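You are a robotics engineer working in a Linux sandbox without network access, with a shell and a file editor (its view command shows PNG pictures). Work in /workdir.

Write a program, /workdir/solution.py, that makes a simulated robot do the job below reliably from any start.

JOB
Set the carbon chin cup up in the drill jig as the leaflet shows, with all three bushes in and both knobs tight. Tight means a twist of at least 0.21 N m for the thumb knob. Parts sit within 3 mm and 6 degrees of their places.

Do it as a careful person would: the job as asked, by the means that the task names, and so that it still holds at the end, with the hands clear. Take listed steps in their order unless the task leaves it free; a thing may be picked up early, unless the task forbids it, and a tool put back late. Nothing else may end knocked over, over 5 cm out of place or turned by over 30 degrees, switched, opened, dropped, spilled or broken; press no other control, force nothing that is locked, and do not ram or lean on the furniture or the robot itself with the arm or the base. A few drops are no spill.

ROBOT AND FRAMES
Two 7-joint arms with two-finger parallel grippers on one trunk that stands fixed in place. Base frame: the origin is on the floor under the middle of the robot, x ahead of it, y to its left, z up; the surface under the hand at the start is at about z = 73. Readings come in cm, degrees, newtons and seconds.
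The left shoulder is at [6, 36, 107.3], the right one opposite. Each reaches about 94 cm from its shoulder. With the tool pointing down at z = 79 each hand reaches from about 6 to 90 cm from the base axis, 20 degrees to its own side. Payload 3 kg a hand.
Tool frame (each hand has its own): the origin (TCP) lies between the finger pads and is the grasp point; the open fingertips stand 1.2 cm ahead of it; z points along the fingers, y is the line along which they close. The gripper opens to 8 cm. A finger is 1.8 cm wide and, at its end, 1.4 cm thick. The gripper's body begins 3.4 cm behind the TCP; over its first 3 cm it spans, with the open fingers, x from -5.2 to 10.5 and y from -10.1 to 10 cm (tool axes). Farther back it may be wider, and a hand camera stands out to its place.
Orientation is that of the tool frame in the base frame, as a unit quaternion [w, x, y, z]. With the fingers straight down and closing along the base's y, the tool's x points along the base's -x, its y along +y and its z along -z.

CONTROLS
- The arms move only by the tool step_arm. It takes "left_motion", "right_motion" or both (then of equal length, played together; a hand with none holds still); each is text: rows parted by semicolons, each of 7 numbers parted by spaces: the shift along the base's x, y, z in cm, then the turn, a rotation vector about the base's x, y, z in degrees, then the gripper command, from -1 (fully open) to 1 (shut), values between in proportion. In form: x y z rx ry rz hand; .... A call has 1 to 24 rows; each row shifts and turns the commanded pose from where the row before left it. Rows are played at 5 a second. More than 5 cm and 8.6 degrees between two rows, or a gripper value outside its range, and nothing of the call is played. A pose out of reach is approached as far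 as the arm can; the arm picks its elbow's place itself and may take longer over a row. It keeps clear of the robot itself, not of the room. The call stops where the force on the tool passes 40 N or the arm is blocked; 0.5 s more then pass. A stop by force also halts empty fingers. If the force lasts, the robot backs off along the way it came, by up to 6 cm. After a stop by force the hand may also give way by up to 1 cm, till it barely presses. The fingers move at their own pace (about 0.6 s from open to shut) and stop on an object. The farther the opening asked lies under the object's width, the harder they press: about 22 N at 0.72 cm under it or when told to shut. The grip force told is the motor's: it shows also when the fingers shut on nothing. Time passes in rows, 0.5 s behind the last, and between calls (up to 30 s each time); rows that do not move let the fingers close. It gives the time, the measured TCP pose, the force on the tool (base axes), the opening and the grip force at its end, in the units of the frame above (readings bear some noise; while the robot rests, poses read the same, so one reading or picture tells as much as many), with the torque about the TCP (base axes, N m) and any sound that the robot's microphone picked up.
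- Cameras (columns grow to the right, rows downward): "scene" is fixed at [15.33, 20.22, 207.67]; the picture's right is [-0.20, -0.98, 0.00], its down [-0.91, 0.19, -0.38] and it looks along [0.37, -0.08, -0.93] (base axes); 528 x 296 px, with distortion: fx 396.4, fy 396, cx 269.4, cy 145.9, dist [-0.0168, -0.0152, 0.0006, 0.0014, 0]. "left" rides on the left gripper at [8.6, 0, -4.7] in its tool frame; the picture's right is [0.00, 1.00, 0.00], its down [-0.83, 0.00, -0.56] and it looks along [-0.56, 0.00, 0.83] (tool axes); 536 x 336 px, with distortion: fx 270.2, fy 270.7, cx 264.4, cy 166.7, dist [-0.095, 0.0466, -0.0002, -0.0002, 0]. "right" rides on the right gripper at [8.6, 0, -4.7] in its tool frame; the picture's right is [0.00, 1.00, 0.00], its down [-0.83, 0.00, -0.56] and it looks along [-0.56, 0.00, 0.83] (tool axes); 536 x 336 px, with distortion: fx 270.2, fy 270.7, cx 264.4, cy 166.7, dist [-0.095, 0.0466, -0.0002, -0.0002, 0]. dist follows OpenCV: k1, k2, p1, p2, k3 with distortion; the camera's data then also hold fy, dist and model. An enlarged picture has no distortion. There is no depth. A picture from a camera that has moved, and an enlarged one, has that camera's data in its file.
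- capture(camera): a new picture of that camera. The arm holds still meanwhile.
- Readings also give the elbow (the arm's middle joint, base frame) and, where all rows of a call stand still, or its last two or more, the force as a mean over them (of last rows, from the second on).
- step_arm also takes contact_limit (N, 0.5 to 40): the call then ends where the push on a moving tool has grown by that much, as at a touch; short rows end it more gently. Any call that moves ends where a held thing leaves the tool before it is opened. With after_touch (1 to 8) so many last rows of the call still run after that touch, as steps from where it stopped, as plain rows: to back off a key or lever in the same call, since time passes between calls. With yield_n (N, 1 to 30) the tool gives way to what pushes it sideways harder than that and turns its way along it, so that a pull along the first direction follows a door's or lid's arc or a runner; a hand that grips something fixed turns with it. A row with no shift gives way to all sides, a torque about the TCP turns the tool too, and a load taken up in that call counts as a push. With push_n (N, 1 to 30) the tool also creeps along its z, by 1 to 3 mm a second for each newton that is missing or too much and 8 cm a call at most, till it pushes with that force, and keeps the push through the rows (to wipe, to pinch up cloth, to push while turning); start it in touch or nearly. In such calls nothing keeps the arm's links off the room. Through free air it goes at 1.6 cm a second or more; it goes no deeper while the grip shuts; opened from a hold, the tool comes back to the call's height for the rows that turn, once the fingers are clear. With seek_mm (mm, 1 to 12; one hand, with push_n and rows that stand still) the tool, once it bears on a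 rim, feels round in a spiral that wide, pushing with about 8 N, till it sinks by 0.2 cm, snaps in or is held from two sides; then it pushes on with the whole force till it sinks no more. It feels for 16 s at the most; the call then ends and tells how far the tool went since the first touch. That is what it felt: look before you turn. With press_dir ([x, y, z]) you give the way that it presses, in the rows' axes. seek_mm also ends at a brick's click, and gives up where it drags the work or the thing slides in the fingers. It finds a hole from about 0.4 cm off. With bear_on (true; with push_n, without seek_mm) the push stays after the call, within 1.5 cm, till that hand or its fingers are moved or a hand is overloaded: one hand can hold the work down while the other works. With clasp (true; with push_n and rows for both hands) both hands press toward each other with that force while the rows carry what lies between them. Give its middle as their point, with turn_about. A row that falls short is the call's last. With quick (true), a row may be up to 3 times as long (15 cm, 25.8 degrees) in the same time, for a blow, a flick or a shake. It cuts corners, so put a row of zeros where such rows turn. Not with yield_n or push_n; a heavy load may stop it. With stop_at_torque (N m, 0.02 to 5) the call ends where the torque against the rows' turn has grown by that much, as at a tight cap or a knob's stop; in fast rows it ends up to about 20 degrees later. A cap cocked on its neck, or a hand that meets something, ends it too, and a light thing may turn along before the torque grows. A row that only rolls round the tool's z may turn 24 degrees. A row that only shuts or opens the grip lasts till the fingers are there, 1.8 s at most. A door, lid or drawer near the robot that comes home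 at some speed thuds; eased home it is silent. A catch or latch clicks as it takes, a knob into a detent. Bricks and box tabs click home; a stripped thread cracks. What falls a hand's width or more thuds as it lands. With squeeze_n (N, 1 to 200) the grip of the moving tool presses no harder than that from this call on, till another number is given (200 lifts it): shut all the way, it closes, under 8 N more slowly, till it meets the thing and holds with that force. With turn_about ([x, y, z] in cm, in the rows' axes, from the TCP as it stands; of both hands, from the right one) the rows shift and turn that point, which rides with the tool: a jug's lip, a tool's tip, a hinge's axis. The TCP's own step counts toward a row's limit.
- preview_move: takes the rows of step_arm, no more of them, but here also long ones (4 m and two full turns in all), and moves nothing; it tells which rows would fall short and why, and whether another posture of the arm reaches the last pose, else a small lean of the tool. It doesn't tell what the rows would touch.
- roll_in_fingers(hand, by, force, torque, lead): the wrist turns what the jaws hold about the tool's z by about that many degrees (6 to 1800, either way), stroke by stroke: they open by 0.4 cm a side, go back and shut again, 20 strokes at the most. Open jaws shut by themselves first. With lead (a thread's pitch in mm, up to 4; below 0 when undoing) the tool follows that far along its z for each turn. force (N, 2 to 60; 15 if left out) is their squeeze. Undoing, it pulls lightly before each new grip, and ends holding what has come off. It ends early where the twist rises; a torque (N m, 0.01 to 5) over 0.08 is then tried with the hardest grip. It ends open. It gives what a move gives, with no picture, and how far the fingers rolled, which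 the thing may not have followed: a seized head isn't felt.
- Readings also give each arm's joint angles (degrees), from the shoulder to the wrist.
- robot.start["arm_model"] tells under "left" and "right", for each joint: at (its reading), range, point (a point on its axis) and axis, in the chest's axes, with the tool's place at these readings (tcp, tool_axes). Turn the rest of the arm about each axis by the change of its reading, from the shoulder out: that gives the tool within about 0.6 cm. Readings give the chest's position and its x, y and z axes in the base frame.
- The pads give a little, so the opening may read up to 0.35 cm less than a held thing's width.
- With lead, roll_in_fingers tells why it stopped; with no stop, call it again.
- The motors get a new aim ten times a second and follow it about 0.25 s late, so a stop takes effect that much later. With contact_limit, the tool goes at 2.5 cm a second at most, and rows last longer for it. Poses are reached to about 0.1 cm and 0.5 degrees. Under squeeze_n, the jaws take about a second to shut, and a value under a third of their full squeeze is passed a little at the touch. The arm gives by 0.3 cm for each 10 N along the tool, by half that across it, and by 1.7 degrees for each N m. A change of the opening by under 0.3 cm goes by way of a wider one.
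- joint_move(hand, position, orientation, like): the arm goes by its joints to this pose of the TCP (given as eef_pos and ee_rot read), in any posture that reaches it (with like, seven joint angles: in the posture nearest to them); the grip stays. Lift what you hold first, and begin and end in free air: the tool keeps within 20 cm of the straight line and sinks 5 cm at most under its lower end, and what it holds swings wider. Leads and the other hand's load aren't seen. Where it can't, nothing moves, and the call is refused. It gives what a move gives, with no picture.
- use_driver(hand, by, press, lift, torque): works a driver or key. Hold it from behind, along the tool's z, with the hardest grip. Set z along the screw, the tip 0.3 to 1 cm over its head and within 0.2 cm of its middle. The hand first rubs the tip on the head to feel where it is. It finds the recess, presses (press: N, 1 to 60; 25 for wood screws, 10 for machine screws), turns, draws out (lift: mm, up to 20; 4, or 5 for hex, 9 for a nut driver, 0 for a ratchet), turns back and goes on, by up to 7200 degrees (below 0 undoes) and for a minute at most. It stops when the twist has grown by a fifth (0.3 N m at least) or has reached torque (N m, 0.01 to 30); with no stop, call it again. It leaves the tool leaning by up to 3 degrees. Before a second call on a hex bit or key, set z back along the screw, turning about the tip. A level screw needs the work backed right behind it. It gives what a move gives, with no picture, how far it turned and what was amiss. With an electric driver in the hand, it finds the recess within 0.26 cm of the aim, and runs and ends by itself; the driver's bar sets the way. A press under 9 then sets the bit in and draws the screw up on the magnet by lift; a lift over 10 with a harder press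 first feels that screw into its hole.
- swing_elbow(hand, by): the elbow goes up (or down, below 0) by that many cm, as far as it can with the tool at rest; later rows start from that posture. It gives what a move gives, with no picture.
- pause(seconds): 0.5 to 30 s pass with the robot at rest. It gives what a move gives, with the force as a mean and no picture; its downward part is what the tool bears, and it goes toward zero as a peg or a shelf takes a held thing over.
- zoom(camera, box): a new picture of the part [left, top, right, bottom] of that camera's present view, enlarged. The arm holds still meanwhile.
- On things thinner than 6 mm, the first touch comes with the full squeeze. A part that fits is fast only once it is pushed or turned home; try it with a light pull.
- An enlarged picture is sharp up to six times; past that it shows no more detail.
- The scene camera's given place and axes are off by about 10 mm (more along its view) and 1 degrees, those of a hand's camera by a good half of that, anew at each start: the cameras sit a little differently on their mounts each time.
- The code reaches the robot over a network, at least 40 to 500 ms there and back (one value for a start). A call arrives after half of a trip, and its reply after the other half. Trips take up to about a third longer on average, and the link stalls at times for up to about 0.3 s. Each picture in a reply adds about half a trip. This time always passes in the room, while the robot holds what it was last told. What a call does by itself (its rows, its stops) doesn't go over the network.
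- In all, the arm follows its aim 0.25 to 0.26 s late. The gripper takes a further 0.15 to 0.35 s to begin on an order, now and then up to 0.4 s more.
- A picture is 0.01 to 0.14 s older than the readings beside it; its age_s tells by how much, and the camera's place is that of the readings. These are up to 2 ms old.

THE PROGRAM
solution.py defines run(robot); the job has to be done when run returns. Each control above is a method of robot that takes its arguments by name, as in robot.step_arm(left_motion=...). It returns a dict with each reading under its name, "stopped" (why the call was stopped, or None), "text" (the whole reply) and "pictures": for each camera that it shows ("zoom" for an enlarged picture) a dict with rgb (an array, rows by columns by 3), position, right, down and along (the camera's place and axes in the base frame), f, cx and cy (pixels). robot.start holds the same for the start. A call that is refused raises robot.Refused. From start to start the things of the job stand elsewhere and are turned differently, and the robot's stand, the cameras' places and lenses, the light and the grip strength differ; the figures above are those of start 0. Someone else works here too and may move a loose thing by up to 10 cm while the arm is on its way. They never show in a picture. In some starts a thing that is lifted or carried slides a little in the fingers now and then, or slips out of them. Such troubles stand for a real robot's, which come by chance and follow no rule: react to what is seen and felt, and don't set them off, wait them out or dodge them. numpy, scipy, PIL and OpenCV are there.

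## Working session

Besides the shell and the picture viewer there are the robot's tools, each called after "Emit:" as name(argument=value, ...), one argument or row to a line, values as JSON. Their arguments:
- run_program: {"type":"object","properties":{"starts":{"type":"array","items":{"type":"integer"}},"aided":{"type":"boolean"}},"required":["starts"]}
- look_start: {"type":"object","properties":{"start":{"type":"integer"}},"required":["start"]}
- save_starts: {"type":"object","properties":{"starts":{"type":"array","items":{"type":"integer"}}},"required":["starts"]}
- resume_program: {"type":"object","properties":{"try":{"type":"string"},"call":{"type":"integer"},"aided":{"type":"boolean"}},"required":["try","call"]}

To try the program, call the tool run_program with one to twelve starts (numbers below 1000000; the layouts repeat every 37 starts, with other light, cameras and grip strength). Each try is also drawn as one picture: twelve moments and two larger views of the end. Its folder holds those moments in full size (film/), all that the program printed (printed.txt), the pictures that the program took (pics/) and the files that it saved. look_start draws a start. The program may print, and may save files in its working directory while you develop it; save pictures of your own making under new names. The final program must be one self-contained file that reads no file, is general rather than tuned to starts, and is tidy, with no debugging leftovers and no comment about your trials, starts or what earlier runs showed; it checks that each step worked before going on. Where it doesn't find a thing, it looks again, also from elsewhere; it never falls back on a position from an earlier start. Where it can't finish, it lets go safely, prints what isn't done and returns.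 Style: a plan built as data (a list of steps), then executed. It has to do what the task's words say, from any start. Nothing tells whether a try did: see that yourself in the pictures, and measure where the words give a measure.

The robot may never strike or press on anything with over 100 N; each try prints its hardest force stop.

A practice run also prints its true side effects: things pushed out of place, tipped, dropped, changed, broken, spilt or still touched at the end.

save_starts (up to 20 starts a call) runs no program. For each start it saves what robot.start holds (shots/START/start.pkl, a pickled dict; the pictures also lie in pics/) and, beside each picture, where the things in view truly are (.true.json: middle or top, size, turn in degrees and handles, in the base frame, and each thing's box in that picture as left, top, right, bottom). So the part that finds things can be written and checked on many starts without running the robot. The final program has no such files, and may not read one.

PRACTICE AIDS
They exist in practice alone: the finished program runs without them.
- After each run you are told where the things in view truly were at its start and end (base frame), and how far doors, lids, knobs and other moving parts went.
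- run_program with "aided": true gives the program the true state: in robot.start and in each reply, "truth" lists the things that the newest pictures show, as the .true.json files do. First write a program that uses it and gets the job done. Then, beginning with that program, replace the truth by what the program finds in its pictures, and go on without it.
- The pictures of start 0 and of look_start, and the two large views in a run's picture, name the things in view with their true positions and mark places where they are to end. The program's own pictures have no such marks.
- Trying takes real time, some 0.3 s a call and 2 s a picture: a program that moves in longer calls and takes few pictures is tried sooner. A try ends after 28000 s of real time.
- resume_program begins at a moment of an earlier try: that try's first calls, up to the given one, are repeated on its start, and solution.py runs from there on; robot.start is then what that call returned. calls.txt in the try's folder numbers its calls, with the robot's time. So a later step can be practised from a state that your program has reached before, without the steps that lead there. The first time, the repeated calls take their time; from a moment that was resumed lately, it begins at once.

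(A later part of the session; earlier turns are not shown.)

View /workdir/pics/a.png

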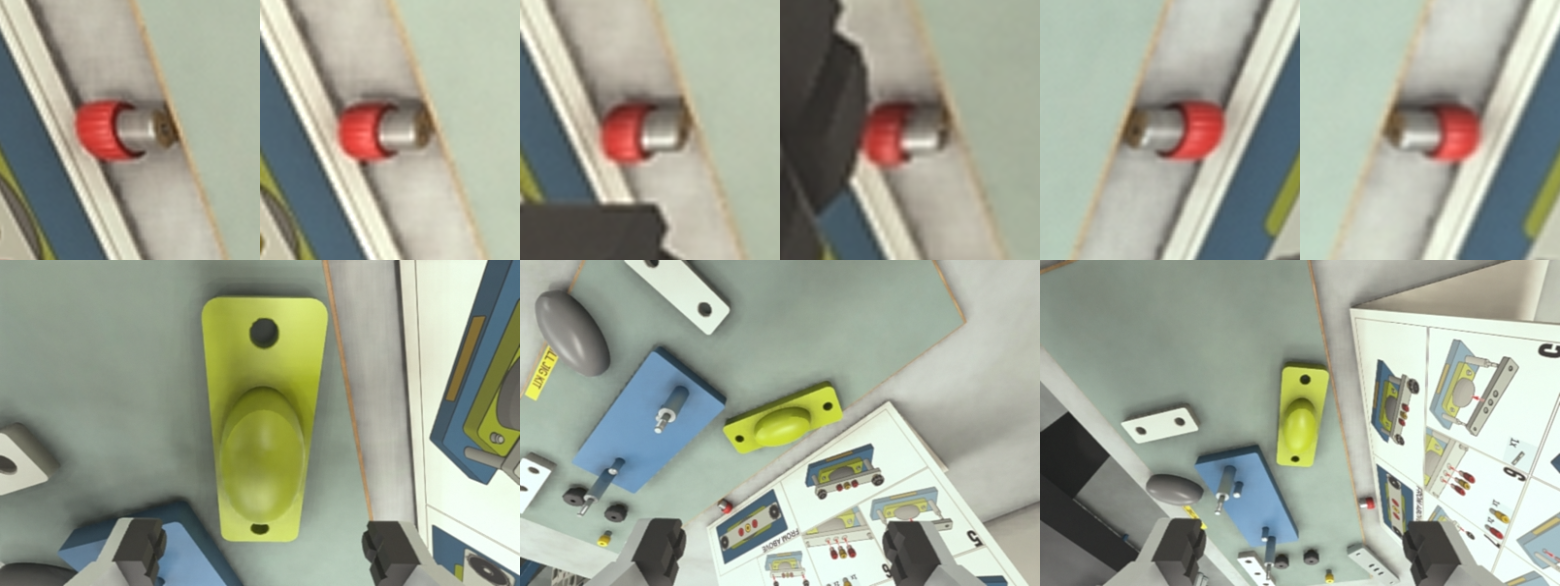

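```bash
cd /workdir && wc -l src/*.py && cat src/10_geometry* src/15_cues*
```

```text
  193 src/10_geometry.py
   88 src/15_cues.py
  135 src/20_kit.py
  219 src/30_vision.py
  237 src/40_bench.py
  286 src/50_arms.py
  177 src/60_planning.py
  369 src/70_skills.py
   67 src/80_plan.py
 1771 total
from collections import Counter
from contextlib import suppress
from dataclasses import dataclass, replace
from functools import cache, cached_property
from itertools import islice

import cv2
import numpy as np
from scipy import ndimage
from scipy.spatial import ConvexHull
from scipy.spatial.transform import Rotation

# ---------------------------------------------------------------------------
# Geometry. Lengths are in cm, angles in degrees, poses are 4 x 4 matrices.
# ---------------------------------------------------------------------------

X, Y, Z = np.eye(3)
ROUND = 24


def dot(first, second):
    return np.einsum("...k,...k->...", first, second)


def length(vector):
    return np.sqrt(dot(vector, vector))


def unit(vector):
    return vector / np.maximum(length(vector), 1e-9)[..., None]


def shift(*offset):
    pose = np.eye(4)
    pose[:3, 3] = np.ravel(offset)
    return pose


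def turn(vector):
    """The pose of a rotation vector."""
    pose = np.eye(4)
    pose[:3, :3] = cv2.Rodrigues(np.radians(np.asarray(vector, float)))[0]
    return pose


def turn_of(pose):
    return Rotation.from_matrix(pose[:3, :3]).as_rotvec(degrees=True)


def angle(first, second):
    return np.degrees(np.arccos(np.clip(dot(unit(first), unit(second)), -1, 1)))


def swing(start, end):
    """The shortest rotation vector that takes one direction to another."""
    axis = np.cross(start, end)
    if length(axis) < 1e-6:
        axis = np.cross(start, X if abs(start[0]) < 0.9 else Y)
    return unit(axis) * angle(start, end)


def bearing(vector):
    return np.degrees(np.arctan2(vector[1], vector[0]))


def invert(pose):
    inverse = np.eye(4)
    inverse[:3, :3] = pose[:3, :3].T
    inverse[:3, 3] = -pose[:3, 3] @ pose[:3, :3]
    return inverse


def apply(pose, points):
    return points @ pose[:3, :3].T + pose[:3, 3]


def placed(pose, local, point):
    """The pose, shifted so that its local point lies at the given point."""
    return shift(point - apply(pose, local)) @ pose


def nudged(pose, change):
    """The pose after a shift and a turn in its own axes."""
    return pose @ shift(change[:3]) @ turn(change[3:])


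def change_of(pose):
    return np.append(pose[:3, 3], turn_of(pose))


def lattice(first, second, reach, step):
    """Offsets a step apart, within a reach, in the plane of two directions."""
    steps = np.mgrid[-int(reach / step):int(reach / step) + 1, -int(reach / step):int(reach / step) + 1]
    offsets = step * steps.reshape(2, -1).T @ np.array([first, second])
    return offsets[length(offsets) <= reach + step / 2]


def oval(half_x, half_y, z, x=0.0, sides=32):
    arc = np.linspace(0, 2 * np.pi, sides, endpoint=False)
    return np.stack([x + half_x * np.cos(arc), half_y * np.sin(arc), np.full(sides, z)], 1)


def circle(radius, z, x=0.0, sides=20):
    return oval(radius, radius, z, x, sides)


def rectangle(half_x, half_y, corner, z, x=0.0, y=0.0):
    quarters = [(1, 1), (-1, 1), (-1, -1), (1, -1)]
    return np.array([[x + sx * (half_x - corner) + corner * np.cos(arc),
                      y + sy * (half_y - corner) + corner * np.sin(arc), z]
                     for k, (sx, sy) in enumerate(quarters)
                     for arc in (k + np.linspace(0, 1, 4)) * np.pi / 2])


def box(xs, ys, zs):
    return np.array([[x, y, z] for x in xs for y in ys for z in zs], float)


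def along_loops(loops, spacing):
    """Evenly spaced points along closed loops, and the loops' directions there."""
    starts = np.vstack(loops)
    sides = np.vstack([part for loop in loops for part in (loop[1:], loop[:1])]) - starts
    lengths = length(sides) + 1e-9
    ends = np.cumsum(lengths)
    along = np.arange(spacing / 2, ends[-1], spacing)
    side = np.searchsorted(ends, along)
    ahead = sides[side] / lengths[side, None]
    return starts[side] + ahead * (lengths[side] - ends[side] + along)[:, None], ahead


class Body:
    """The bounds of a set of corners."""

    def __init__(self, corners):
        self.corners = corners
        self.size = np.ptp(corners, axis=0)
        self.middle = corners.min(0) + self.size / 2
        self.radius = length(corners - self.middle).max()


class Solid(Body):
    """A convex body round some sets of points."""

    def __init__(self, *point_sets):
        super().__init__(np.vstack(point_sets))
        self.hull = ConvexHull(self.corners)
        planes = np.unique(self.hull.equations.round(4), axis=0).astype(np.float32)
        self.normals, self.offsets = planes[:, :3], planes[:, 3:]

    def beyond_faces(self, points):
        return self.normals @ points.reshape(-1, 3).T.astype(np.float32) + self.offsets

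    def distance(self, points):
        """How far the points lie outside at the least; negative inside."""
        return self.beyond_faces(points).max(0)

    def hides(self, points, eye):
        """Which of the points the body hides from the eye."""
        start, end = self.beyond_faces(points) + 0.015, self.beyond_faces(eye)
        meets = start / (start - end + 1e-9)
        entry = (meets * (start > 0)).max(0)
        leave = np.where((start <= 0) & (end > 0), meets, 1).min(0)
        return (entry < leave) & ~((start > 0) & (end > 0)).any(0)

    @cached_property
    def skin(self):
        """Points all over the surface."""
        points, step = [self.corners], max(0.4, self.radius / 25)
        for a, b, c in self.corners[self.hull.simplices]:
            count = int(length(np.array([b - a, c - b, a - c])).max() / step * 1.5) + 2
            u, v = np.meshgrid(*[np.linspace(0, 1, count)] * 2)
            inside = u + v <= 1.0001
            points.append(a + np.outer(u[inside], b - a) + np.outer(v[inside], c - a))
        points = np.vstack(points)
        return points[np.unique(np.round(points / step), axis=0, return_index=True)[1]]


class Shape(Body):
    """Convex solids with the rims that show on them.

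    z is up from the underside, and the shape looks the same after each of so many spins round it.
    """

    def __init__(self, solids, rims=(), spins=2):
        super().__init__(np.vstack([solid.corners for solid in solids]))
        self.solids, self.rims, self.spins = solids, list(rims), spins
        self.long, self.round = spins == 2, spins == ROUND

    @cached_property
    def skin(self):
        return np.vstack([solid.skin for solid in self.solids])


# ---------------------------------------------------------------------------
# Cues: what gives a part away in a picture laid flat on a level grid
# ---------------------------------------------------------------------------

CELL = 0.25


def redness(rgb):
    return (rgb[..., 0] - rgb[..., 1:].max(-1)) / (rgb.mean(-1) + 20)


def yellowness(rgb):
    return (rgb[..., :2].min(-1) - rgb[..., 2]) / (rgb.mean(-1) + 20)


def blueness(rgb):
    return (rgb[..., 2] - rgb[..., 0]) / (rgb.mean(-1) + 20)


def greyness(rgb):
    return 0.6 - np.ptp(rgb, axis=-1) / (rgb.mean(-1) + 20)


def lightness(rgb):
    return np.log(rgb.mean(-1) + 10)


def darkness(rgb):
    return -lightness(rgb)


def edge_field(rgb, blur):
    """The colour edges at a blur in pixels, in units of a clear edge's steepness.

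    The two channels are the steepness times the cosine and the sine of twice
    the edge's direction, so that light-to-dark and dark-to-light read alike.
    """
    image = cv2.GaussianBlur(rgb.astype(np.float32), (0, 0), 0.8 * blur)
    dx, dy = (cv2.Sobel(image, -1, *order, scale=1 / 8) for order in ((1, 0), (0, 1)))
    field = np.dstack([(dx * dx - dy * dy) @ np.ones(3, np.float32), (dx * dy) @ np.full(3, 2, np.float32)])
    steepness = np.sqrt(length(field)) + 1e-6
    light = cv2.blur(image[..., 1], (15, 15))
    clear = 2 * np.percentile(steepness[::3, ::3], 40) + (0.02 * light + 0.5) / blur
    return field / (steepness * clear)[..., None]


def doubled(normal):
    return np.stack([normal[:, 0] ** 2 - normal[:, 1] ** 2, 2 * normal[:, 0] * normal[:, 1]], 1)


class Blob:
    """A spot that is high in some colour measure."""

    def __init__(self, colour, radius, height):
        self.colour, self.radius, self.height = colour, radius, height

    def feature(self, flat):
        radius = self.radius / CELL
        smooth = cv2.GaussianBlur(self.colour(flat.astype(np.float32)), (0, 0), 0.75 * radius)
        xx, yy, xy = (cv2.Sobel(smooth, -1, *order, scale=radius ** 2 / 4) for order in ((2, 0), (0, 2), (1, 1)))
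        bulge = np.sqrt(np.maximum(-(xx + yy) / 2 - 0.7 * np.hypot((xx - yy) / 2, xy), 0))
        return (bulge + cv2.dilate(bulge, np.ones((5, 5), np.uint8)))[..., None]

    def strength(self, feature):
        return feature[..., 0]


class Rims:
    """Level loops of edges, turned any way."""

    def __init__(self, loops):
        self.points, self.ahead = along_loops(loops, CELL)
        self.radius, self.height = length(self.points[:, :2]).max(), self.points[0, 2]

    def feature(self, flat):
        field = edge_field(flat, 1.2)
        return field / np.hypot(length(field), 1.5)[..., None]

    def strength(self, feature):
        half, best = int(self.radius / CELL) + 1, 0
        for yaw in np.linspace(0, 180, int(2.8 * self.radius) + 4, endpoint=False):
            columns, rows, _ = np.round(apply(turn(yaw * Z), self.points) / CELL).astype(int).T + half
            kernel = np.zeros((2 * half + 1, 2 * half + 1, 2), np.float32)
            kernel[rows, columns] = -doubled(apply(turn(yaw * Z), self.ahead)) / len(rows)
            best = np.maximum(best, sum(cv2.filter2D(feature[..., k], -1, kernel[..., k]) for k in (0, 1)))
        return best
```

```bash
cd /workdir && cat src/20_kit* src/30_vision*
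```

```text
# ---------------------------------------------------------------------------
# The kit. The jig's frame lies under the middle of its base, on the kit board,
# with x along the base to the robot's left and y toward the robot.
# ---------------------------------------------------------------------------

TABLE_HEIGHT = 73.0
TABLE_TOP, BASE_TOP, SHOULDER_TOP, STUD_TOP = -1.0, 2.1, 7.0, 9.5
PIN_X, POST_X, BUSH_X, WALL_X = 6.4, 9.8, 2.7, 60.0


def lathe(*profile, x=0.0):
    return Solid(*[circle(radius, z, x) for radius, z in profile])


def plate(half_x, half_y, corner, low, high, x=0.0, y=0.0):
    return Solid(*[rectangle(half_x, half_y, corner, z, x, y) for z in (low, high)])


def dome(*profile):
    return Solid(*[oval(half_x, half_y, z) for half_x, half_y, z in profile])


def holes(radius, z, *places):
    return [circle(radius, z, x) for x in places]


def bush(bore):
    return Shape([lathe((0.56, 0), (0.68, 0.1), (0.68, 1.21)),
                  lathe((0.97, 1.21), (1.02, 1.35), (1.02, 2.32), (0.97, 2.42), (0.92, 2.5))],
                 [circle(0.97, 2.42), circle(bore + 0.11, 2.5), circle(0.97, 1.21), circle(bore, 0)], ROUND)


TABLE = plate(57, 28, 0.1, TABLE_TOP - 1, TABLE_TOP, y=-8.5)
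BOARD = plate(38, 16, 0.1, TABLE_TOP, 0, y=-1.5)
RACKS = [plate(1.9, 4.9, 0.3, 0, 1.4, 19, 6.5), plate(8, 2, 0.3, 0, 1.4, -25, 8.5)]
BASE = Shape([plate(12, 5, 0.4, 0, BASE_TOP)]
             + [lathe((0.9, BASE_TOP), (0.9, SHOULDER_TOP), x=x) for x in (-POST_X, POST_X)]
             + [lathe((0.4, SHOULDER_TOP), (0.4, STUD_TOP - 0.1), (0.3, STUD_TOP), x=x) for x in (-POST_X, POST_X)],
             [rectangle(12, 5, 0.4, BASE_TOP)] + holes(0.9, SHOULDER_TOP, -POST_X, POST_X)
             + holes(0.66, BASE_TOP, -PIN_X, PIN_X))
LEAFLET = Shape([Solid(box((-21, 21), (0, -0.3), (0,)), box((-21, 21), (-18.5, -18.8), (26.5,)))])


@dataclass(frozen=True, eq=False)
class Kind:
    """A kind of part.

    colour is high on its last solid, and its cues give it away from above.
    It is gripped across its width at the grip height. seats are the places
    of its underside in the jig, and depth is how far the fit guides it there.
    A threaded part is then screwed down by the length of its thread.
    """
    name: str
    shape: Shape
    colour: object
    cues: tuple
    tries: int
    width: float
    grip_height: float
    seats: tuple
    depth: float
    thread: float = 0.0


FORM_RIMS = [rectangle(7.8, 2.7, 0.8, 1.6)] + holes(0.64, 1.6, -PIN_X, PIN_X)
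TEMPLATE_RIMS = [rectangle(11.4, 1.9, 0.4, 1.2)] + holes(0.74, 1.2, -BUSH_X, 0, BUSH_X) + holes(0.48, 1.2, -POST_X, POST_X)

PIN = Kind(
    "dowel pin",
    Shape([lathe((0.44, 0), (0.6, 0.14), (0.6, 3.46), (0.44, 3.6))],
          holes(0.6, 0.14, 0) + holes(0.6, 3.46, 0) + holes(0.44, 0, 0) + holes(0.44, 3.6, 0), ROUND),
    greyness, (Blob(darkness, 0.6, 1.0), Blob(lightness, 0.4, 3.5), Rims([rectangle(1.8, 0.65, 0.2, 0.6)])),
    tries=90, width=1.2, grip_height=2.9, seats=((PIN_X, 0, 0.7), (-PIN_X, 0, 0.7)), depth=1.4)
FORM = Kind(
    "green form",
    Shape([plate(7.8, 2.7, 0.8, 0, 1.6),
           dome((4.0, 2.25, 1.6), (3.95, 2.23, 3.05), (3.25, 1.83, 3.7), (1.9, 1.1, 4.12), (0.5, 0.3, 4.3))],
          FORM_RIMS),
    yellowness, (Rims(FORM_RIMS),),
    tries=9, width=5.4, grip_height=1.2, seats=((0, 0, BASE_TOP),), depth=2.2)
CUP = Kind(
    "chin cup",
    Shape([dome((4.55, 2.5, 0), (4.46, 2.5, 1.4), (4.15, 2.3, 2.0), (3.75, 1.85, 2.4), (2.45, 1.35, 2.75),
                (0.7, 0.4, 3.0))]),
    greyness, (Rims([oval(4.7, 2.7, 1.0)]),),
    tries=27, width=5.0, grip_height=1.1, seats=((0, 0, BASE_TOP + 1.6),), depth=2.7)
TEMPLATE = Kind(
    "drill template", Shape([plate(11.4, 1.9, 0.4, 0, 1.2)], TEMPLATE_RIMS), greyness, (Rims(TEMPLATE_RIMS[1:]),),
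    tries=9, width=3.8, grip_height=0.7, seats=((0, 0, SHOULDER_TOP),), depth=2.5)
RED_BUSH = Kind(
    "red bush", bush(0.19), redness, (Blob(redness, 0.9, 1.4),),
    tries=18, width=1.95, grip_height=1.9, seats=((BUSH_X, 0, SHOULDER_TOP), (-BUSH_X, 0, SHOULDER_TOP)), depth=1.2)
YELLOW_BUSH = Kind(
    "yellow bush", bush(0.3), yellowness, (Blob(yellowness, 0.9, 1.4),),
    tries=18, width=1.95, grip_height=1.9, seats=((0, 0, SHOULDER_TOP),), depth=1.2)
KNOB = Kind(
    "thumb knob",
    Shape([lathe((0.9, 0), (0.9, 0.81)),
           Solid(circle(1.56, 0.81), circle(1.76, 0.86, sides=10), circle(1.76, 2.02, sides=10), circle(1.52, 2.2))],
          [circle(1.52, 2.2), circle(0.43, 2.2), circle(0.45, 0), circle(0.87, 0)], 10),
    greyness, (Blob(darkness, 1.3, 1.5),),
    tries=21, width=3.2, grip_height=1.55, seats=((POST_X, 0, 8.9), (-POST_X, 0, 8.9)), depth=0.6, thread=0.7)
END_OVER_END = shift(0, 0, PIN.shape.size[2]) @ turn(180 * Y)
KINDS = (FORM, RED_BUSH, YELLOW_BUSH, KNOB, TEMPLATE, CUP, PIN)


# ---------------------------------------------------------------------------
# The gripper, in its tool frame
# ---------------------------------------------------------------------------

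DOWN = np.diag([-1.0, 1.0, -1.0, 1.0])
PICTURE, FOCAL, LENS_TILT = np.array([536, 336]), 265, 34.25
LENS = shift(8.6, 0, -4.7) @ turn(-LENS_TILT * Y) @ turn(90 * Z)
BODY = [((-2.1, 2.1), (-10.1, 10.1), (-10, -3.4)),
        ((-5.3, -2), (-1.7, 1.7), (-8.5, -4.4)),
        ((7.3, 9.4), (-1.8, 1.8), (-8.7, -4.7)),
        ((9.4, 10.6), (-1.8, 1.8), (-8.7, -5.7)),
        ((2, 9), (-1.2, 1.2), (-11, -6.5)),
        ((-4.8, 4.8), (-4.8, 4.8), (-17, -10)),
        ((-7, 7), (-7, 7), (-30, -17))]
ROOM_ROUND_HAND = [Solid(box(*np.add(sides, (-3, 3)))) for sides in BODY]


def finger_boxes(opening):
    half = opening / 2
    return [((-across, across), sorted((side * half, side * (half + thick))), along)
            for side in (-1, 1)
            for across, thick, along in ((0.92, 1.45, (-0.6, 1.2)), (1.05, 2.0, (-2, -0.6)), (1.05, 2.7, (-3.4, -2)))]


@cache
def gripper_solids(opening):
    return [Solid(box(*sides)) for sides in finger_boxes(opening) + BODY[:2]]


# ---------------------------------------------------------------------------
# Fitting shapes to the edges in pictures
# ---------------------------------------------------------------------------

def sample(image, uv):
    """The image's values at an array of pixel places; zero outside."""
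    grid = uv.reshape(-1, uv.shape[-2], 2).astype(np.float32)
    values = cv2.remap(image, grid, None, cv2.INTER_LINEAR)
    return values.reshape(uv.shape[:-1] + image.shape[2:]).astype(np.float32)


def in_sight(eye, points, bodies):
    """Which points no (solid, pose) pair hides from the eye."""
    seen, rays = np.ones(len(points), bool), unit(points - eye)
    for solid, pose in bodies:
        towards = apply(pose, solid.middle) - eye
        near = seen & (towards @ towards - (rays @ towards) ** 2 < solid.radius ** 2)
        if near.any():
            back = invert(pose)
            seen[near] = ~solid.hides(apply(back, points[near]), apply(back, eye))
    return seen


class View:
    """An undistorted picture from a hand's camera.

    mounts holds, for each camera, how it truly sits against its given place.
    blockers are the (solid, pose) pairs of the grippers that stand in the picture.
    """

    def __init__(self, picture, camera, mounts, blockers=()):
        self.rgb, self.camera, self.mounts, self.blockers = picture["rgb"], camera, mounts, list(blockers)
        self.f, self.centre = picture["f"], np.array([picture["cx"], picture["cy"]])
        self.given = shift(picture["position"])
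        self.given[:3, :3] = Rotation.from_matrix(
            np.stack([picture["right"], picture["down"], picture["along"]], 1)).as_matrix()
        self.fields = {}

    @property
    def pose(self):
        return self.given @ self.mounts[self.camera]

    @property
    def eye(self):
        return self.pose[:3, 3]

    def pixels(self, local):
        return self.centre + self.f * local[..., :2] / np.maximum(local[..., 2:], 0.5)

    def project(self, points):
        return self.pixels(apply(invert(self.pose), points))

    def scale(self, point):
        """Pixels to a cm at the point."""
        return self.f / max(apply(invert(self.pose), point)[2], 0.5)

    def shows(self, uv, border=3):
        rows, columns = self.rgb.shape[:2]
        u, v = uv[..., 0], uv[..., 1]
        return (u > border) & (u < columns - 1 - border) & (v > border) & (v < rows - 1 - border)

    def sees(self, points, others=()):
        """Which points lie in the picture, and behind neither the blockers nor other (solid, pose) pairs."""
        seen = self.shows(self.project(points))
        seen[seen] = in_sight(self.eye, points[seen], self.blockers + list(others))
        return seen

    def uncovered(self, others=()):
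        """A mask of the pixels that neither the blockers nor other (solid, pose) pairs cover."""
        mask = np.ones(self.rgb.shape[:2], np.uint8)
        for solid, pose in self.blockers + list(others):
            local = apply(invert(self.pose) @ pose, solid.skin)
            uv = self.pixels(local[local[:, 2] > 1])
            if len(uv) > 2:
                cv2.fillConvexPoly(mask, cv2.convexHull(uv.astype(np.int32)), 0)
        return mask

    def edges(self, uv, blur):
        """The edge field at some pixels. Past a blur of two, sharp edges are widened and soft shading stays out."""
        blur = 2 ** (max(round(np.log2(blur) * 2), 0) / 2)
        if blur not in self.fields:
            field = edge_field(self.rgb, min(blur, 2))
            if blur > 2:
                steepness = length(field)[..., None]
                field = cv2.GaussianBlur(field * steepness / (steepness ** 2 + 2), (0, 0), 0.6 * blur) * blur
            self.fields[blur] = (200 * field).astype(np.int16)
        return sample(self.fields[blur], uv) / 200


def outline(shape, pose, view, spacing, others=()):
    """The shape's edges that the view shows: points in its own frame, their pixels and their normals."""
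    to_camera = invert(view.pose) @ pose
    eye = invert(to_camera)[:3, 3]
    loops = [solid.corners[cv2.convexHull(view.pixels(apply(to_camera, solid.corners)).astype(np.float32),
                                          returnPoints=False)[:, 0]] for solid in shape.solids] + shape.rims
    points, ahead = along_loops(loops, spacing)
    seen = view.sees(apply(pose, points), others)
    for solid in shape.solids:
        seen[seen] = ~solid.hides(points[seen], eye)
    uv, next_uv = (view.pixels(apply(to_camera, points[seen] + step * ahead[seen])) for step in (0, 0.01))
    return points[seen], uv, unit(next_uv - uv)[:, ::-1] * (1, -1)


def nearest_edges(view, uv, normal, reach):
    """How far along each normal the best edge lies, in pixels, and how clear it is (0 to 1)."""
    blur = np.clip(reach / 6, 1, 2)
    steps = np.arange(-int(reach / blur) - 2, int(reach / blur) + 3) * blur
    field = view.edges(uv[:, None] + steps[:, None] * normal[:, None], blur)
    steepness = length(field)
    left, here, right = steepness[:, :-2], steepness[:, 1:-1], steepness[:, 2:]
    offset = steps[1:-1] + blur * np.clip((right - left) / (2 * np.maximum(2 * here - left - right, 1e-6)), -1, 1)
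    parallel = np.clip(np.einsum("nsk,nk->ns", field[:, 1:-1], doubled(normal)) / (here + 1e-6), 0, 1) ** 2
    clear = ((here >= left) & (here > right)) * parallel * here ** 2 / (here ** 2 + 1)
    best = np.argmax(clear * here ** 0.3 * np.exp(-1.5 * (offset / reach) ** 2), 1)
    rows = np.arange(len(uv))
    return offset[rows, best], clear[rows, best]


class Match:
    """A shape's outline paired with the nearest edges, within a reach, in one view."""

    def __init__(self, shape, pose, view, reach, others=()):
        self.view = view
        self.points, uv, self.normal = outline(shape, pose, view, max(0.1, shape.radius / 40), others)
        scale = view.scale(apply(pose, self.points.mean(0) if len(uv) else shape.middle))
        reach = max(reach * scale, 2.5)
        miss, clear = nearest_edges(view, uv, self.normal, reach) if len(uv) else np.zeros((2, 0))
        spread = np.hypot(0.5, (0.016 + 0.003 * shape.radius) * scale)
        self.edge = uv + miss[:, None] * self.normal
        self.weight = np.sqrt(clear) / (1 + (miss / (0.35 * reach)) ** 2) / (3 * spread)
        self.agreement = clear * np.exp(-0.5 * (miss / (2 * spread)) ** 2)

    def equations(self, pose):
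        """Weighted misses at a pose, with their slopes for a change of that pose and of the camera's mount."""
        to_camera = invert(self.view.pose) @ pose
        local = apply(to_camera, self.points)
        miss = ((self.edge - self.view.pixels(local)) * self.normal).sum(1)
        pull = np.column_stack([self.normal, -(self.normal * local[:, :2]).sum(1) / local[:, 2]])
        pull *= self.view.f / local[:, 2:] * self.weight[:, None]
        own = pull @ to_camera[:3, :3]
        return (miss * self.weight, np.hstack([own, np.radians(np.cross(self.points, own))]),
                -np.hstack([pull, np.radians(np.cross(local, pull))]))


def share(matches):
    """The share of the outline that the pictures bear out."""
    agreement = np.concatenate([match.agreement for match in matches])
    return agreement.sum() / max(len(agreement), 20)


def fit(shape, pose, views, reach=0.4, others=(), trust=(1, 1, 1, 12, 12, 12)):
    """Refine a pose on the views' edges; returns it with the share of its outline that they bear out.

    reach is how far off the pose may be, trust how well it is known along and about its own axes.
    """
    start, stiffness = pose, np.diag(1 / np.square(np.array(trust, float)))
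    finest = min(0.05 + 0.015 * shape.radius, reach)
    for size in [reach, *np.geomspace(reach, finest, int(np.log(reach / finest) / 0.35) + 2), finest]:
        matches = [Match(shape, pose, view, size, others) for view in views]
        misses, slopes, _ = (np.concatenate(part) for part in zip(*[match.equations(pose) for match in matches]))
        change = np.linalg.solve(slopes.T @ slopes + stiffness,
                                 slopes.T @ misses - stiffness @ change_of(invert(start) @ pose))
        change[5] *= not shape.round
        pose = nudged(pose, change)
    return pose, share(matches)


def sweep(shape, pose, views, offsets, grain, others=()):
    """Try the outline at some offsets, a grain apart; returns the best one's score and the pose there."""
    scores, count = np.zeros(len(offsets)), 8
    for view in views:
        points, _, normal = outline(shape, pose, view, max(0.3, shape.radius / 12), others)
        if len(points):
            back = invert(view.pose)
            uv = view.pixels(apply(back @ pose, points) + (offsets @ back[:3, :3].T)[:, None])
            field = view.edges(uv, grain * view.scale(apply(pose, shape.middle)))
            scores += (np.einsum("onk,nk->on", field, doubled(normal)) / np.hypot(length(field), 1.5)).sum(1)
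            count += len(points)
    return scores.max() / count, shift(offsets[np.argmax(scores)]) @ pose


def best_sweeps(shape, poses, views, offsets, grain, others=()):
    """(score, pose) of a sweep from each of the poses, the best first."""
    return sorted((sweep(shape, pose, views, offsets, grain, others) for pose in poses), key=lambda pair: -pair[0])


def calibrate(jig, views, mounts):
    """Fit the jig's level pose and the cameras' mounts together; the mounts are changed in place.

    Returns the pose with the share of its outline that each view bears out.
    """
    matches = []
    for view in views:
        right, down, along = view.pose[:3, :3].T
        depths = [shift(along * depth) @ jig for depth in range(-2, 3)]
        _, pose = best_sweeps(BASE, depths, [view], lattice(right, down, 3, 0.3), 0.3)[0]
        matches.append(Match(BASE, fit(BASE, pose, [view], 0.5, trust=(2, 2, 2, 3, 3, 3))[0], view, 0.1))
    typical = np.median([share([match]) for match in matches])
    matches = [match for match in matches if share([match]) >= 0.75 * typical]
    cameras = list(mounts)
    stiffness = np.diag(1 / np.square([5, 5, 5, 20] + [0.6, 0.6, 0.9, 1, 1, 1] * len(cameras)))
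    for reach in (None, None, 0.3, 0.2, 0.15, 0.1, 0.1):
        matrix = stiffness.copy()
        target = -stiffness @ np.concatenate([np.zeros(4)] + [change_of(mount) for mount in mounts.values()])
        matches = [Match(BASE, jig, view, reach) for view in views] if reach else matches
        for match in matches:
            misses, by_pose, by_mount = match.equations(jig)
            slopes = np.zeros((len(misses), len(target)))
            slopes[:, :4] = by_pose[:, [0, 1, 2, 5]]
            slopes[:, 4 + 6 * cameras.index(match.view.camera):][:, :6] = by_mount
            matrix += slopes.T @ slopes
            target += slopes.T @ misses
        change = np.linalg.solve(matrix, target)
        jig = jig @ shift(change[:3]) @ turn(change[3] * Z)
        for k, camera in enumerate(cameras):
            mounts[camera] = nudged(mounts[camera], change[4 + 6 * k:][:6])
    return jig, np.array([share([match]) for match in matches])
```

```bash
cd /workdir && cat src/40_bench*
```

```text
# ---------------------------------------------------------------------------
# What stands on the bench, and how it is found in pictures
# ---------------------------------------------------------------------------

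LIKELY, SURE = 0.36, 0.48


@dataclass(eq=False)
class Part:
    """A part, with the share of its outline that the pictures bore out."""
    kind: Kind
    pose: np.ndarray
    score: float
    seated: bool = False

    @property
    def middle(self):
        return apply(self.pose, self.kind.shape.middle)

    def miss(self, target):
        """How far the part lies from a target pose, in cm and in degrees."""
        off = angle(self.pose[:3, 2], target[:3, 2])
        if self.kind.shape.long:
            off = max(off, 90 - abs(90 - angle(self.pose[:3, 0], target[:3, 0])))
        return length(self.middle - apply(target, self.kind.shape.middle)), off


def stances(kind):
    """Ways in which a part may lie, in groups from the likeliest on."""
    if kind.shape.long:
        return [[turn(yaw * Z) for yaw in np.linspace(0, 180, int(2.8 * kind.shape.radius), endpoint=False)]]
    if kind is PIN:
        return [[np.eye(4)], [turn(yaw * Z) @ turn(90 * Y) for yaw in range(0, 180, 15)]]
    return [[np.eye(4)], [turn(180 * Y)],
            [turn(yaw * Z) @ turn(tilt * Y) for tilt, step in ((90, 24), (45, 45)) for yaw in range(0, 360, step)]]


def resting(shape, stance, point):
    """The pose at which a shape in some stance rests on a level surface, with its middle over a point of it."""
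    pose = placed(stance, shape.middle, point)
    return shift((point[2] - apply(pose, shape.corners)[:, 2].min()) * Z) @ pose


def colour_share(kind, pose, views, others):
    """The share of the part's last solid that shows its colour."""
    *rest, last = kind.shape.solids
    points = apply(pose, 0.7 * last.corners[::3] + 0.3 * last.middle)
    others = others + [(solid, pose) for solid in rest]
    values = []
    for view in views:
        uv = view.project(points[view.sees(points, others)])
        if len(uv):
            values.extend(kind.colour(sample(view.rgb, uv)) > 0.25)
    return np.mean(values) if values else 1.0


def cue_peaks(cue, grid, views, masks):
    """The strengths and points at which the views agree on a cue, on a level grid."""
    total, weights = 0, 0.3
    for view, mask in zip(views, masks):
        uv = view.project(grid).astype(np.float32)
        seen = cv2.erode(cv2.remap(mask, uv, None, cv2.INTER_NEAREST), np.ones((7, 7), np.uint8))
        if seen.any():
            flat = cv2.remap(view.rgb, uv, None, cv2.INTER_LINEAR, borderMode=cv2.BORDER_REPLICATE)
            weight = (seen * (30 / length(grid - view.eye)) ** 3).astype(np.float32)[..., None]
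            total, weights = total + weight * cue.feature(flat), weights + weight
    strength = np.zeros(grid.shape[:2]) if np.isscalar(total) else cue.strength(total / weights)
    peaks = (strength > 0.1) & (strength == ndimage.maximum_filter(strength, 9))
    return strength[peaks], grid[peaks]


def level_grid(xs, ys, z):
    y, x = np.mgrid[ys[0]:ys[1]:CELL, xs[0]:xs[1]:CELL]
    return np.dstack([x, y, np.full_like(x, z)])


def find_base(view):
    """The jig's rough pose, if the view shows its blue base."""
    cue = Blob(blueness, 5, TABLE_HEIGHT - TABLE_TOP + BASE_TOP)
    strengths, points = cue_peaks(cue, level_grid((25, 100), (-60, 60), cue.height), [view], [view.uncovered()])
    fits = []
    for point in points[np.argsort(-strengths)[:4]]:
        poses = [shift(point - BASE_TOP * Z) @ turn(yaw * Z) for yaw in range(0, 180, 6)]
        _, pose = best_sweeps(BASE, poses, [view], lattice(X, Y, 8, 0.6), 0.6)[0]
        pose, score = fit(BASE, pose, [view], 0.9, trust=(2, 2, 2, 1, 1, 5))
        if np.median(blueness(sample(view.rgb, view.project(apply(pose, oval(5, 3, BASE_TOP)))))) > 0.25:
            fits.append((score, shift(pose[:3, 3]) @ turn(bearing(pose[:3, 0]) % 180 * Z)))
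    score, pose = max(fits, key=lambda pair: pair[0], default=(0, None))
    return pose if score > SURE else None


class Bench:
    """The jig, the leaflet and the loose and seated parts, as last seen."""

    def __init__(self, jig):
        self.jig, self.leaflet, self.parts, self.false_alarms = jig, [], [], []

    def seats(self, kind):
        return [self.jig @ shift(place) for place in kind.seats]

    def bodies(self, but=None):
        """(solid, pose) for all that stands on the board and the table, but for one part."""
        return [(solid, self.jig) for solid in BASE.solids + RACKS] + self.leaflet + [
            (solid, part.pose) for part in self.parts if part is not but for solid in part.kind.shape.solids]

    def bodies_near(self, point, distance, but=None):
        return [(solid, pose) for solid, pose in self.bodies(but)
                if length(apply(pose, solid.middle) - point) < solid.radius + distance]

    def ledges(self):
        """(solid, pose) for the plates on which a part may rest."""
        return [(solid, self.jig) for solid in (TABLE, BOARD, BASE.solids[0], *RACKS)] + [
            (part.kind.shape.solids[0], part.pose) for part in self.parts
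            if part.seated and part.kind in (FORM, TEMPLATE)]

    def floor(self, points):
        """The height of the highest ledge under or round each point."""
        heights = np.full(len(points), self.jig[2, 3] + TABLE_TOP)
        for solid, pose in self.ledges()[1:]:
            local = apply(invert(pose), points) - solid.middle
            over = (np.abs(local[:, :2]) < solid.size[:2] / 2).all(1) & ((local[:, 2] > -2) | (solid is BOARD))
            heights[over] = np.maximum(heights[over], apply(pose, solid.middle)[2] + solid.size[2] / 2)
        return heights

    def propped(self, shape, pose):
        """The pose of a long part, tilted as it would lie with some of its underside on the board's edge."""
        points = apply(pose, shape.skin[shape.skin[:, 2] < 0.01])
        heights = np.clip(self.floor(points) - pose[2, 3], 0, -TABLE_TOP)
        if np.ptp(heights) < 0.5:
            return pose
        props = np.column_stack([(points - pose[:3, 3])[:, :2], heights])
        planes = ConvexHull(np.vstack([props, -Z])).equations
        planes = planes[planes[:, 2] > 0.5]
        plane = planes[np.argmax(planes[:, 3] / planes[:, 2])]
        return placed(turn(swing(Z, plane[:3])) @ pose, np.zeros(3), pose[:3, 3] - plane[3] / plane[2] * Z)

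    def occupant(self, kind, target):
        """The part that sits at a target, if any."""
        return next((part for part in self.parts
                     if part.kind is kind and part.seated and part.miss(target)[0] < 1.2), None)

    def loose(self, kind):
        return [part for part in self.parts if part.kind is kind and not part.seated]

    def missing(self, kind):
        return len(kind.seats) - sum(part.kind is kind for part in self.parts)

    def find_leaflet(self, views):
        """Note where the leaflet stands; returns whether the views show it."""
        poses = [self.jig @ shift(x, y, TABLE_TOP) @ turn(yaw * Z)
                 for x in (-10, 0, 10, 20) for y in (-20, -26) for yaw in range(-24, 25, 4)]
        swept = best_sweeps(LEAFLET, poses, views, lattice(X, Y, 6, 0.6), 0.6)
        pose, score = max((fit(LEAFLET, pose, views, 1.2, trust=(2, 2, 0.3, 1, 0.3, 5)) for _, pose in swept[:4]),
                          key=lambda pair: pair[1])
        if score > LIKELY:
            self.leaflet = [(LEAFLET.solids[0], pose)]
        return score > LIKELY

    def seeds(self, kind, views):
        """Points of the ledges with a cue of the kind over them that nothing known explains, the likeliest first."""
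        masks, ranked = [view.uncovered(self.leaflet) for view in views], []
        for cue in kind.cues:
            peaks = []
            for ledge, pose in self.ledges():
                low, high = ledge.corners.min(0), ledge.corners.max(0)
                grid = level_grid(*np.transpose([low - 4, high + 4])[:2], high[2] + cue.height)
                strengths, points = cue_peaks(cue, apply(pose, grid), views, masks)
                feet = points - cue.height * Z
                keep = ledge.distance(apply(invert(pose), feet)) < 1
                keep &= np.min([self.floor(feet + offset) for offset in circle(1, 0, sides=4)], 0) < feet[:, 2] + 0.3
                for solid, where in self.bodies():
                    keep &= solid.distance(apply(invert(where), points)) > 0.35
                peaks += zip(strengths[keep], feet[keep])
            ranked += enumerate(foot for _, foot in sorted(peaks, key=lambda peak: -peak[0]))
        return [seed for _, foot in sorted(ranked, key=lambda pair: pair[0]) for seed in self.seeds_under(foot + Z)]

    def seeds_under(self, point):
        return [np.append(point[:2], level) for level in np.unique(self.floor(point + circle(1.5, 0, sides=8)))
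                if level < point[2] + 0.5]

    def best_views(self, kind, pose, views, but=None):
        """Up to three of the views that show a part at this pose most fully and finely."""
        points = apply(pose, kind.shape.corners[::5])
        others = self.bodies_near(points.mean(0), kind.shape.radius + 8, but)
        worth = [np.mean(view.sees(points, others)) ** 2 * view.scale(points.mean(0)) for view in views]
        return [views[k] for k in np.argsort(worth)[::-1][:3] if worth[k] > 0.2 * max(worth)]

    def guesses(self, kind, seed, group, views):
        """(score, pose) for each of a group of stances, where it suits the views best near a seed."""
        shape, grain = kind.shape, 0.17 + 0.02 * kind.shape.radius
        poses = [resting(shape, stance, seed) for stance in group]
        poses = [self.propped(shape, pose) for pose in poses] if shape.long else poses
        return best_sweeps(shape, poses, self.best_views(kind, poses[0], views), lattice(X, Y, 1.3, grain), grain)

    def judge(self, kind, pose, views, but=None):
        """The part that fits the views best from this pose on. It tilts only where that fits clearly better."""
        shape, reach = kind.shape, 0.3 + 0.03 * kind.shape.radius
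        others = self.bodies_near(apply(pose, shape.middle), shape.radius + 10, but)
        if not views:
            return Part(kind, pose, 0.0)
        pose, score = fit(shape, pose, views, reach, others, trust=(0.5, 0.5, 0.1, 0.4, 0.4, 12))
        tilted, tilted_score = fit(shape, pose, views, reach, others)
        if tilted_score > score + 0.03:
            pose, score = tilted, tilted_score
        if kind is PIN and pose[2, 2] < -0.5:
            pose = pose @ END_OVER_END
        skin = apply(pose, shape.skin[::3])
        gaps = np.min([skin[:, 2] - self.floor(skin)] + [
            solid.distance(apply(invert(where), skin)) for solid, where in others], 0)
        plausible = gaps.min() < 0.7 and np.mean(gaps < -0.7) < 0.05 and gaps.max() > 0.4
        plausible |= any(Part(kind, pose, score).miss(seat)[0] < 1.5 for seat in self.seats(kind))
        return Part(kind, pose, plausible * score * min(1.0, colour_share(kind, pose, views, others) / 0.7))

    def search(self, kind, seeds, views, poses=()):
        """The parts of a kind that the views show near some seeds or poses, the surest first."""
        groups, poses = stances(kind), list(poses)
        for group in groups:
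            guesses = [guess for seed in seeds[:kind.tries // (1 if group is groups[0] else 3)]
                       for guess in self.guesses(kind, seed, group, views)[:2]]
            guesses.sort(key=lambda guess: -guess[0])
            poses += [pose for rough, pose in guesses[:2 + 3 * self.missing(kind)] if rough > 0.2]
        found = [self.judge(kind, pose, self.best_views(kind, pose, views)) for pose in poses]
        found.sort(key=lambda part: -part.score)
        return [part for k, part in enumerate(found) if part.score > LIKELY and all(
            length(part.middle - other.middle) > kind.width for other in found[:k])]

    def find(self, kind, views):
        """Add the missing parts of a kind that the views show. Places of false alarms come last."""
        if self.missing(kind):
            free = [seat for seat in self.seats(kind) if not self.occupant(kind, seat)]
            found = self.search(kind, self.seeds(kind, views), views, free)
            found = [part for part in found if all(length(part.middle - other.middle) > kind.width / 2
                                                   for other in self.parts if other.kind is kind)]
            found.sort(key=lambda part: sum(length(part.middle - place) < 1.5 for place in self.false_alarms))
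            self.parts += found[:self.missing(kind)]
```

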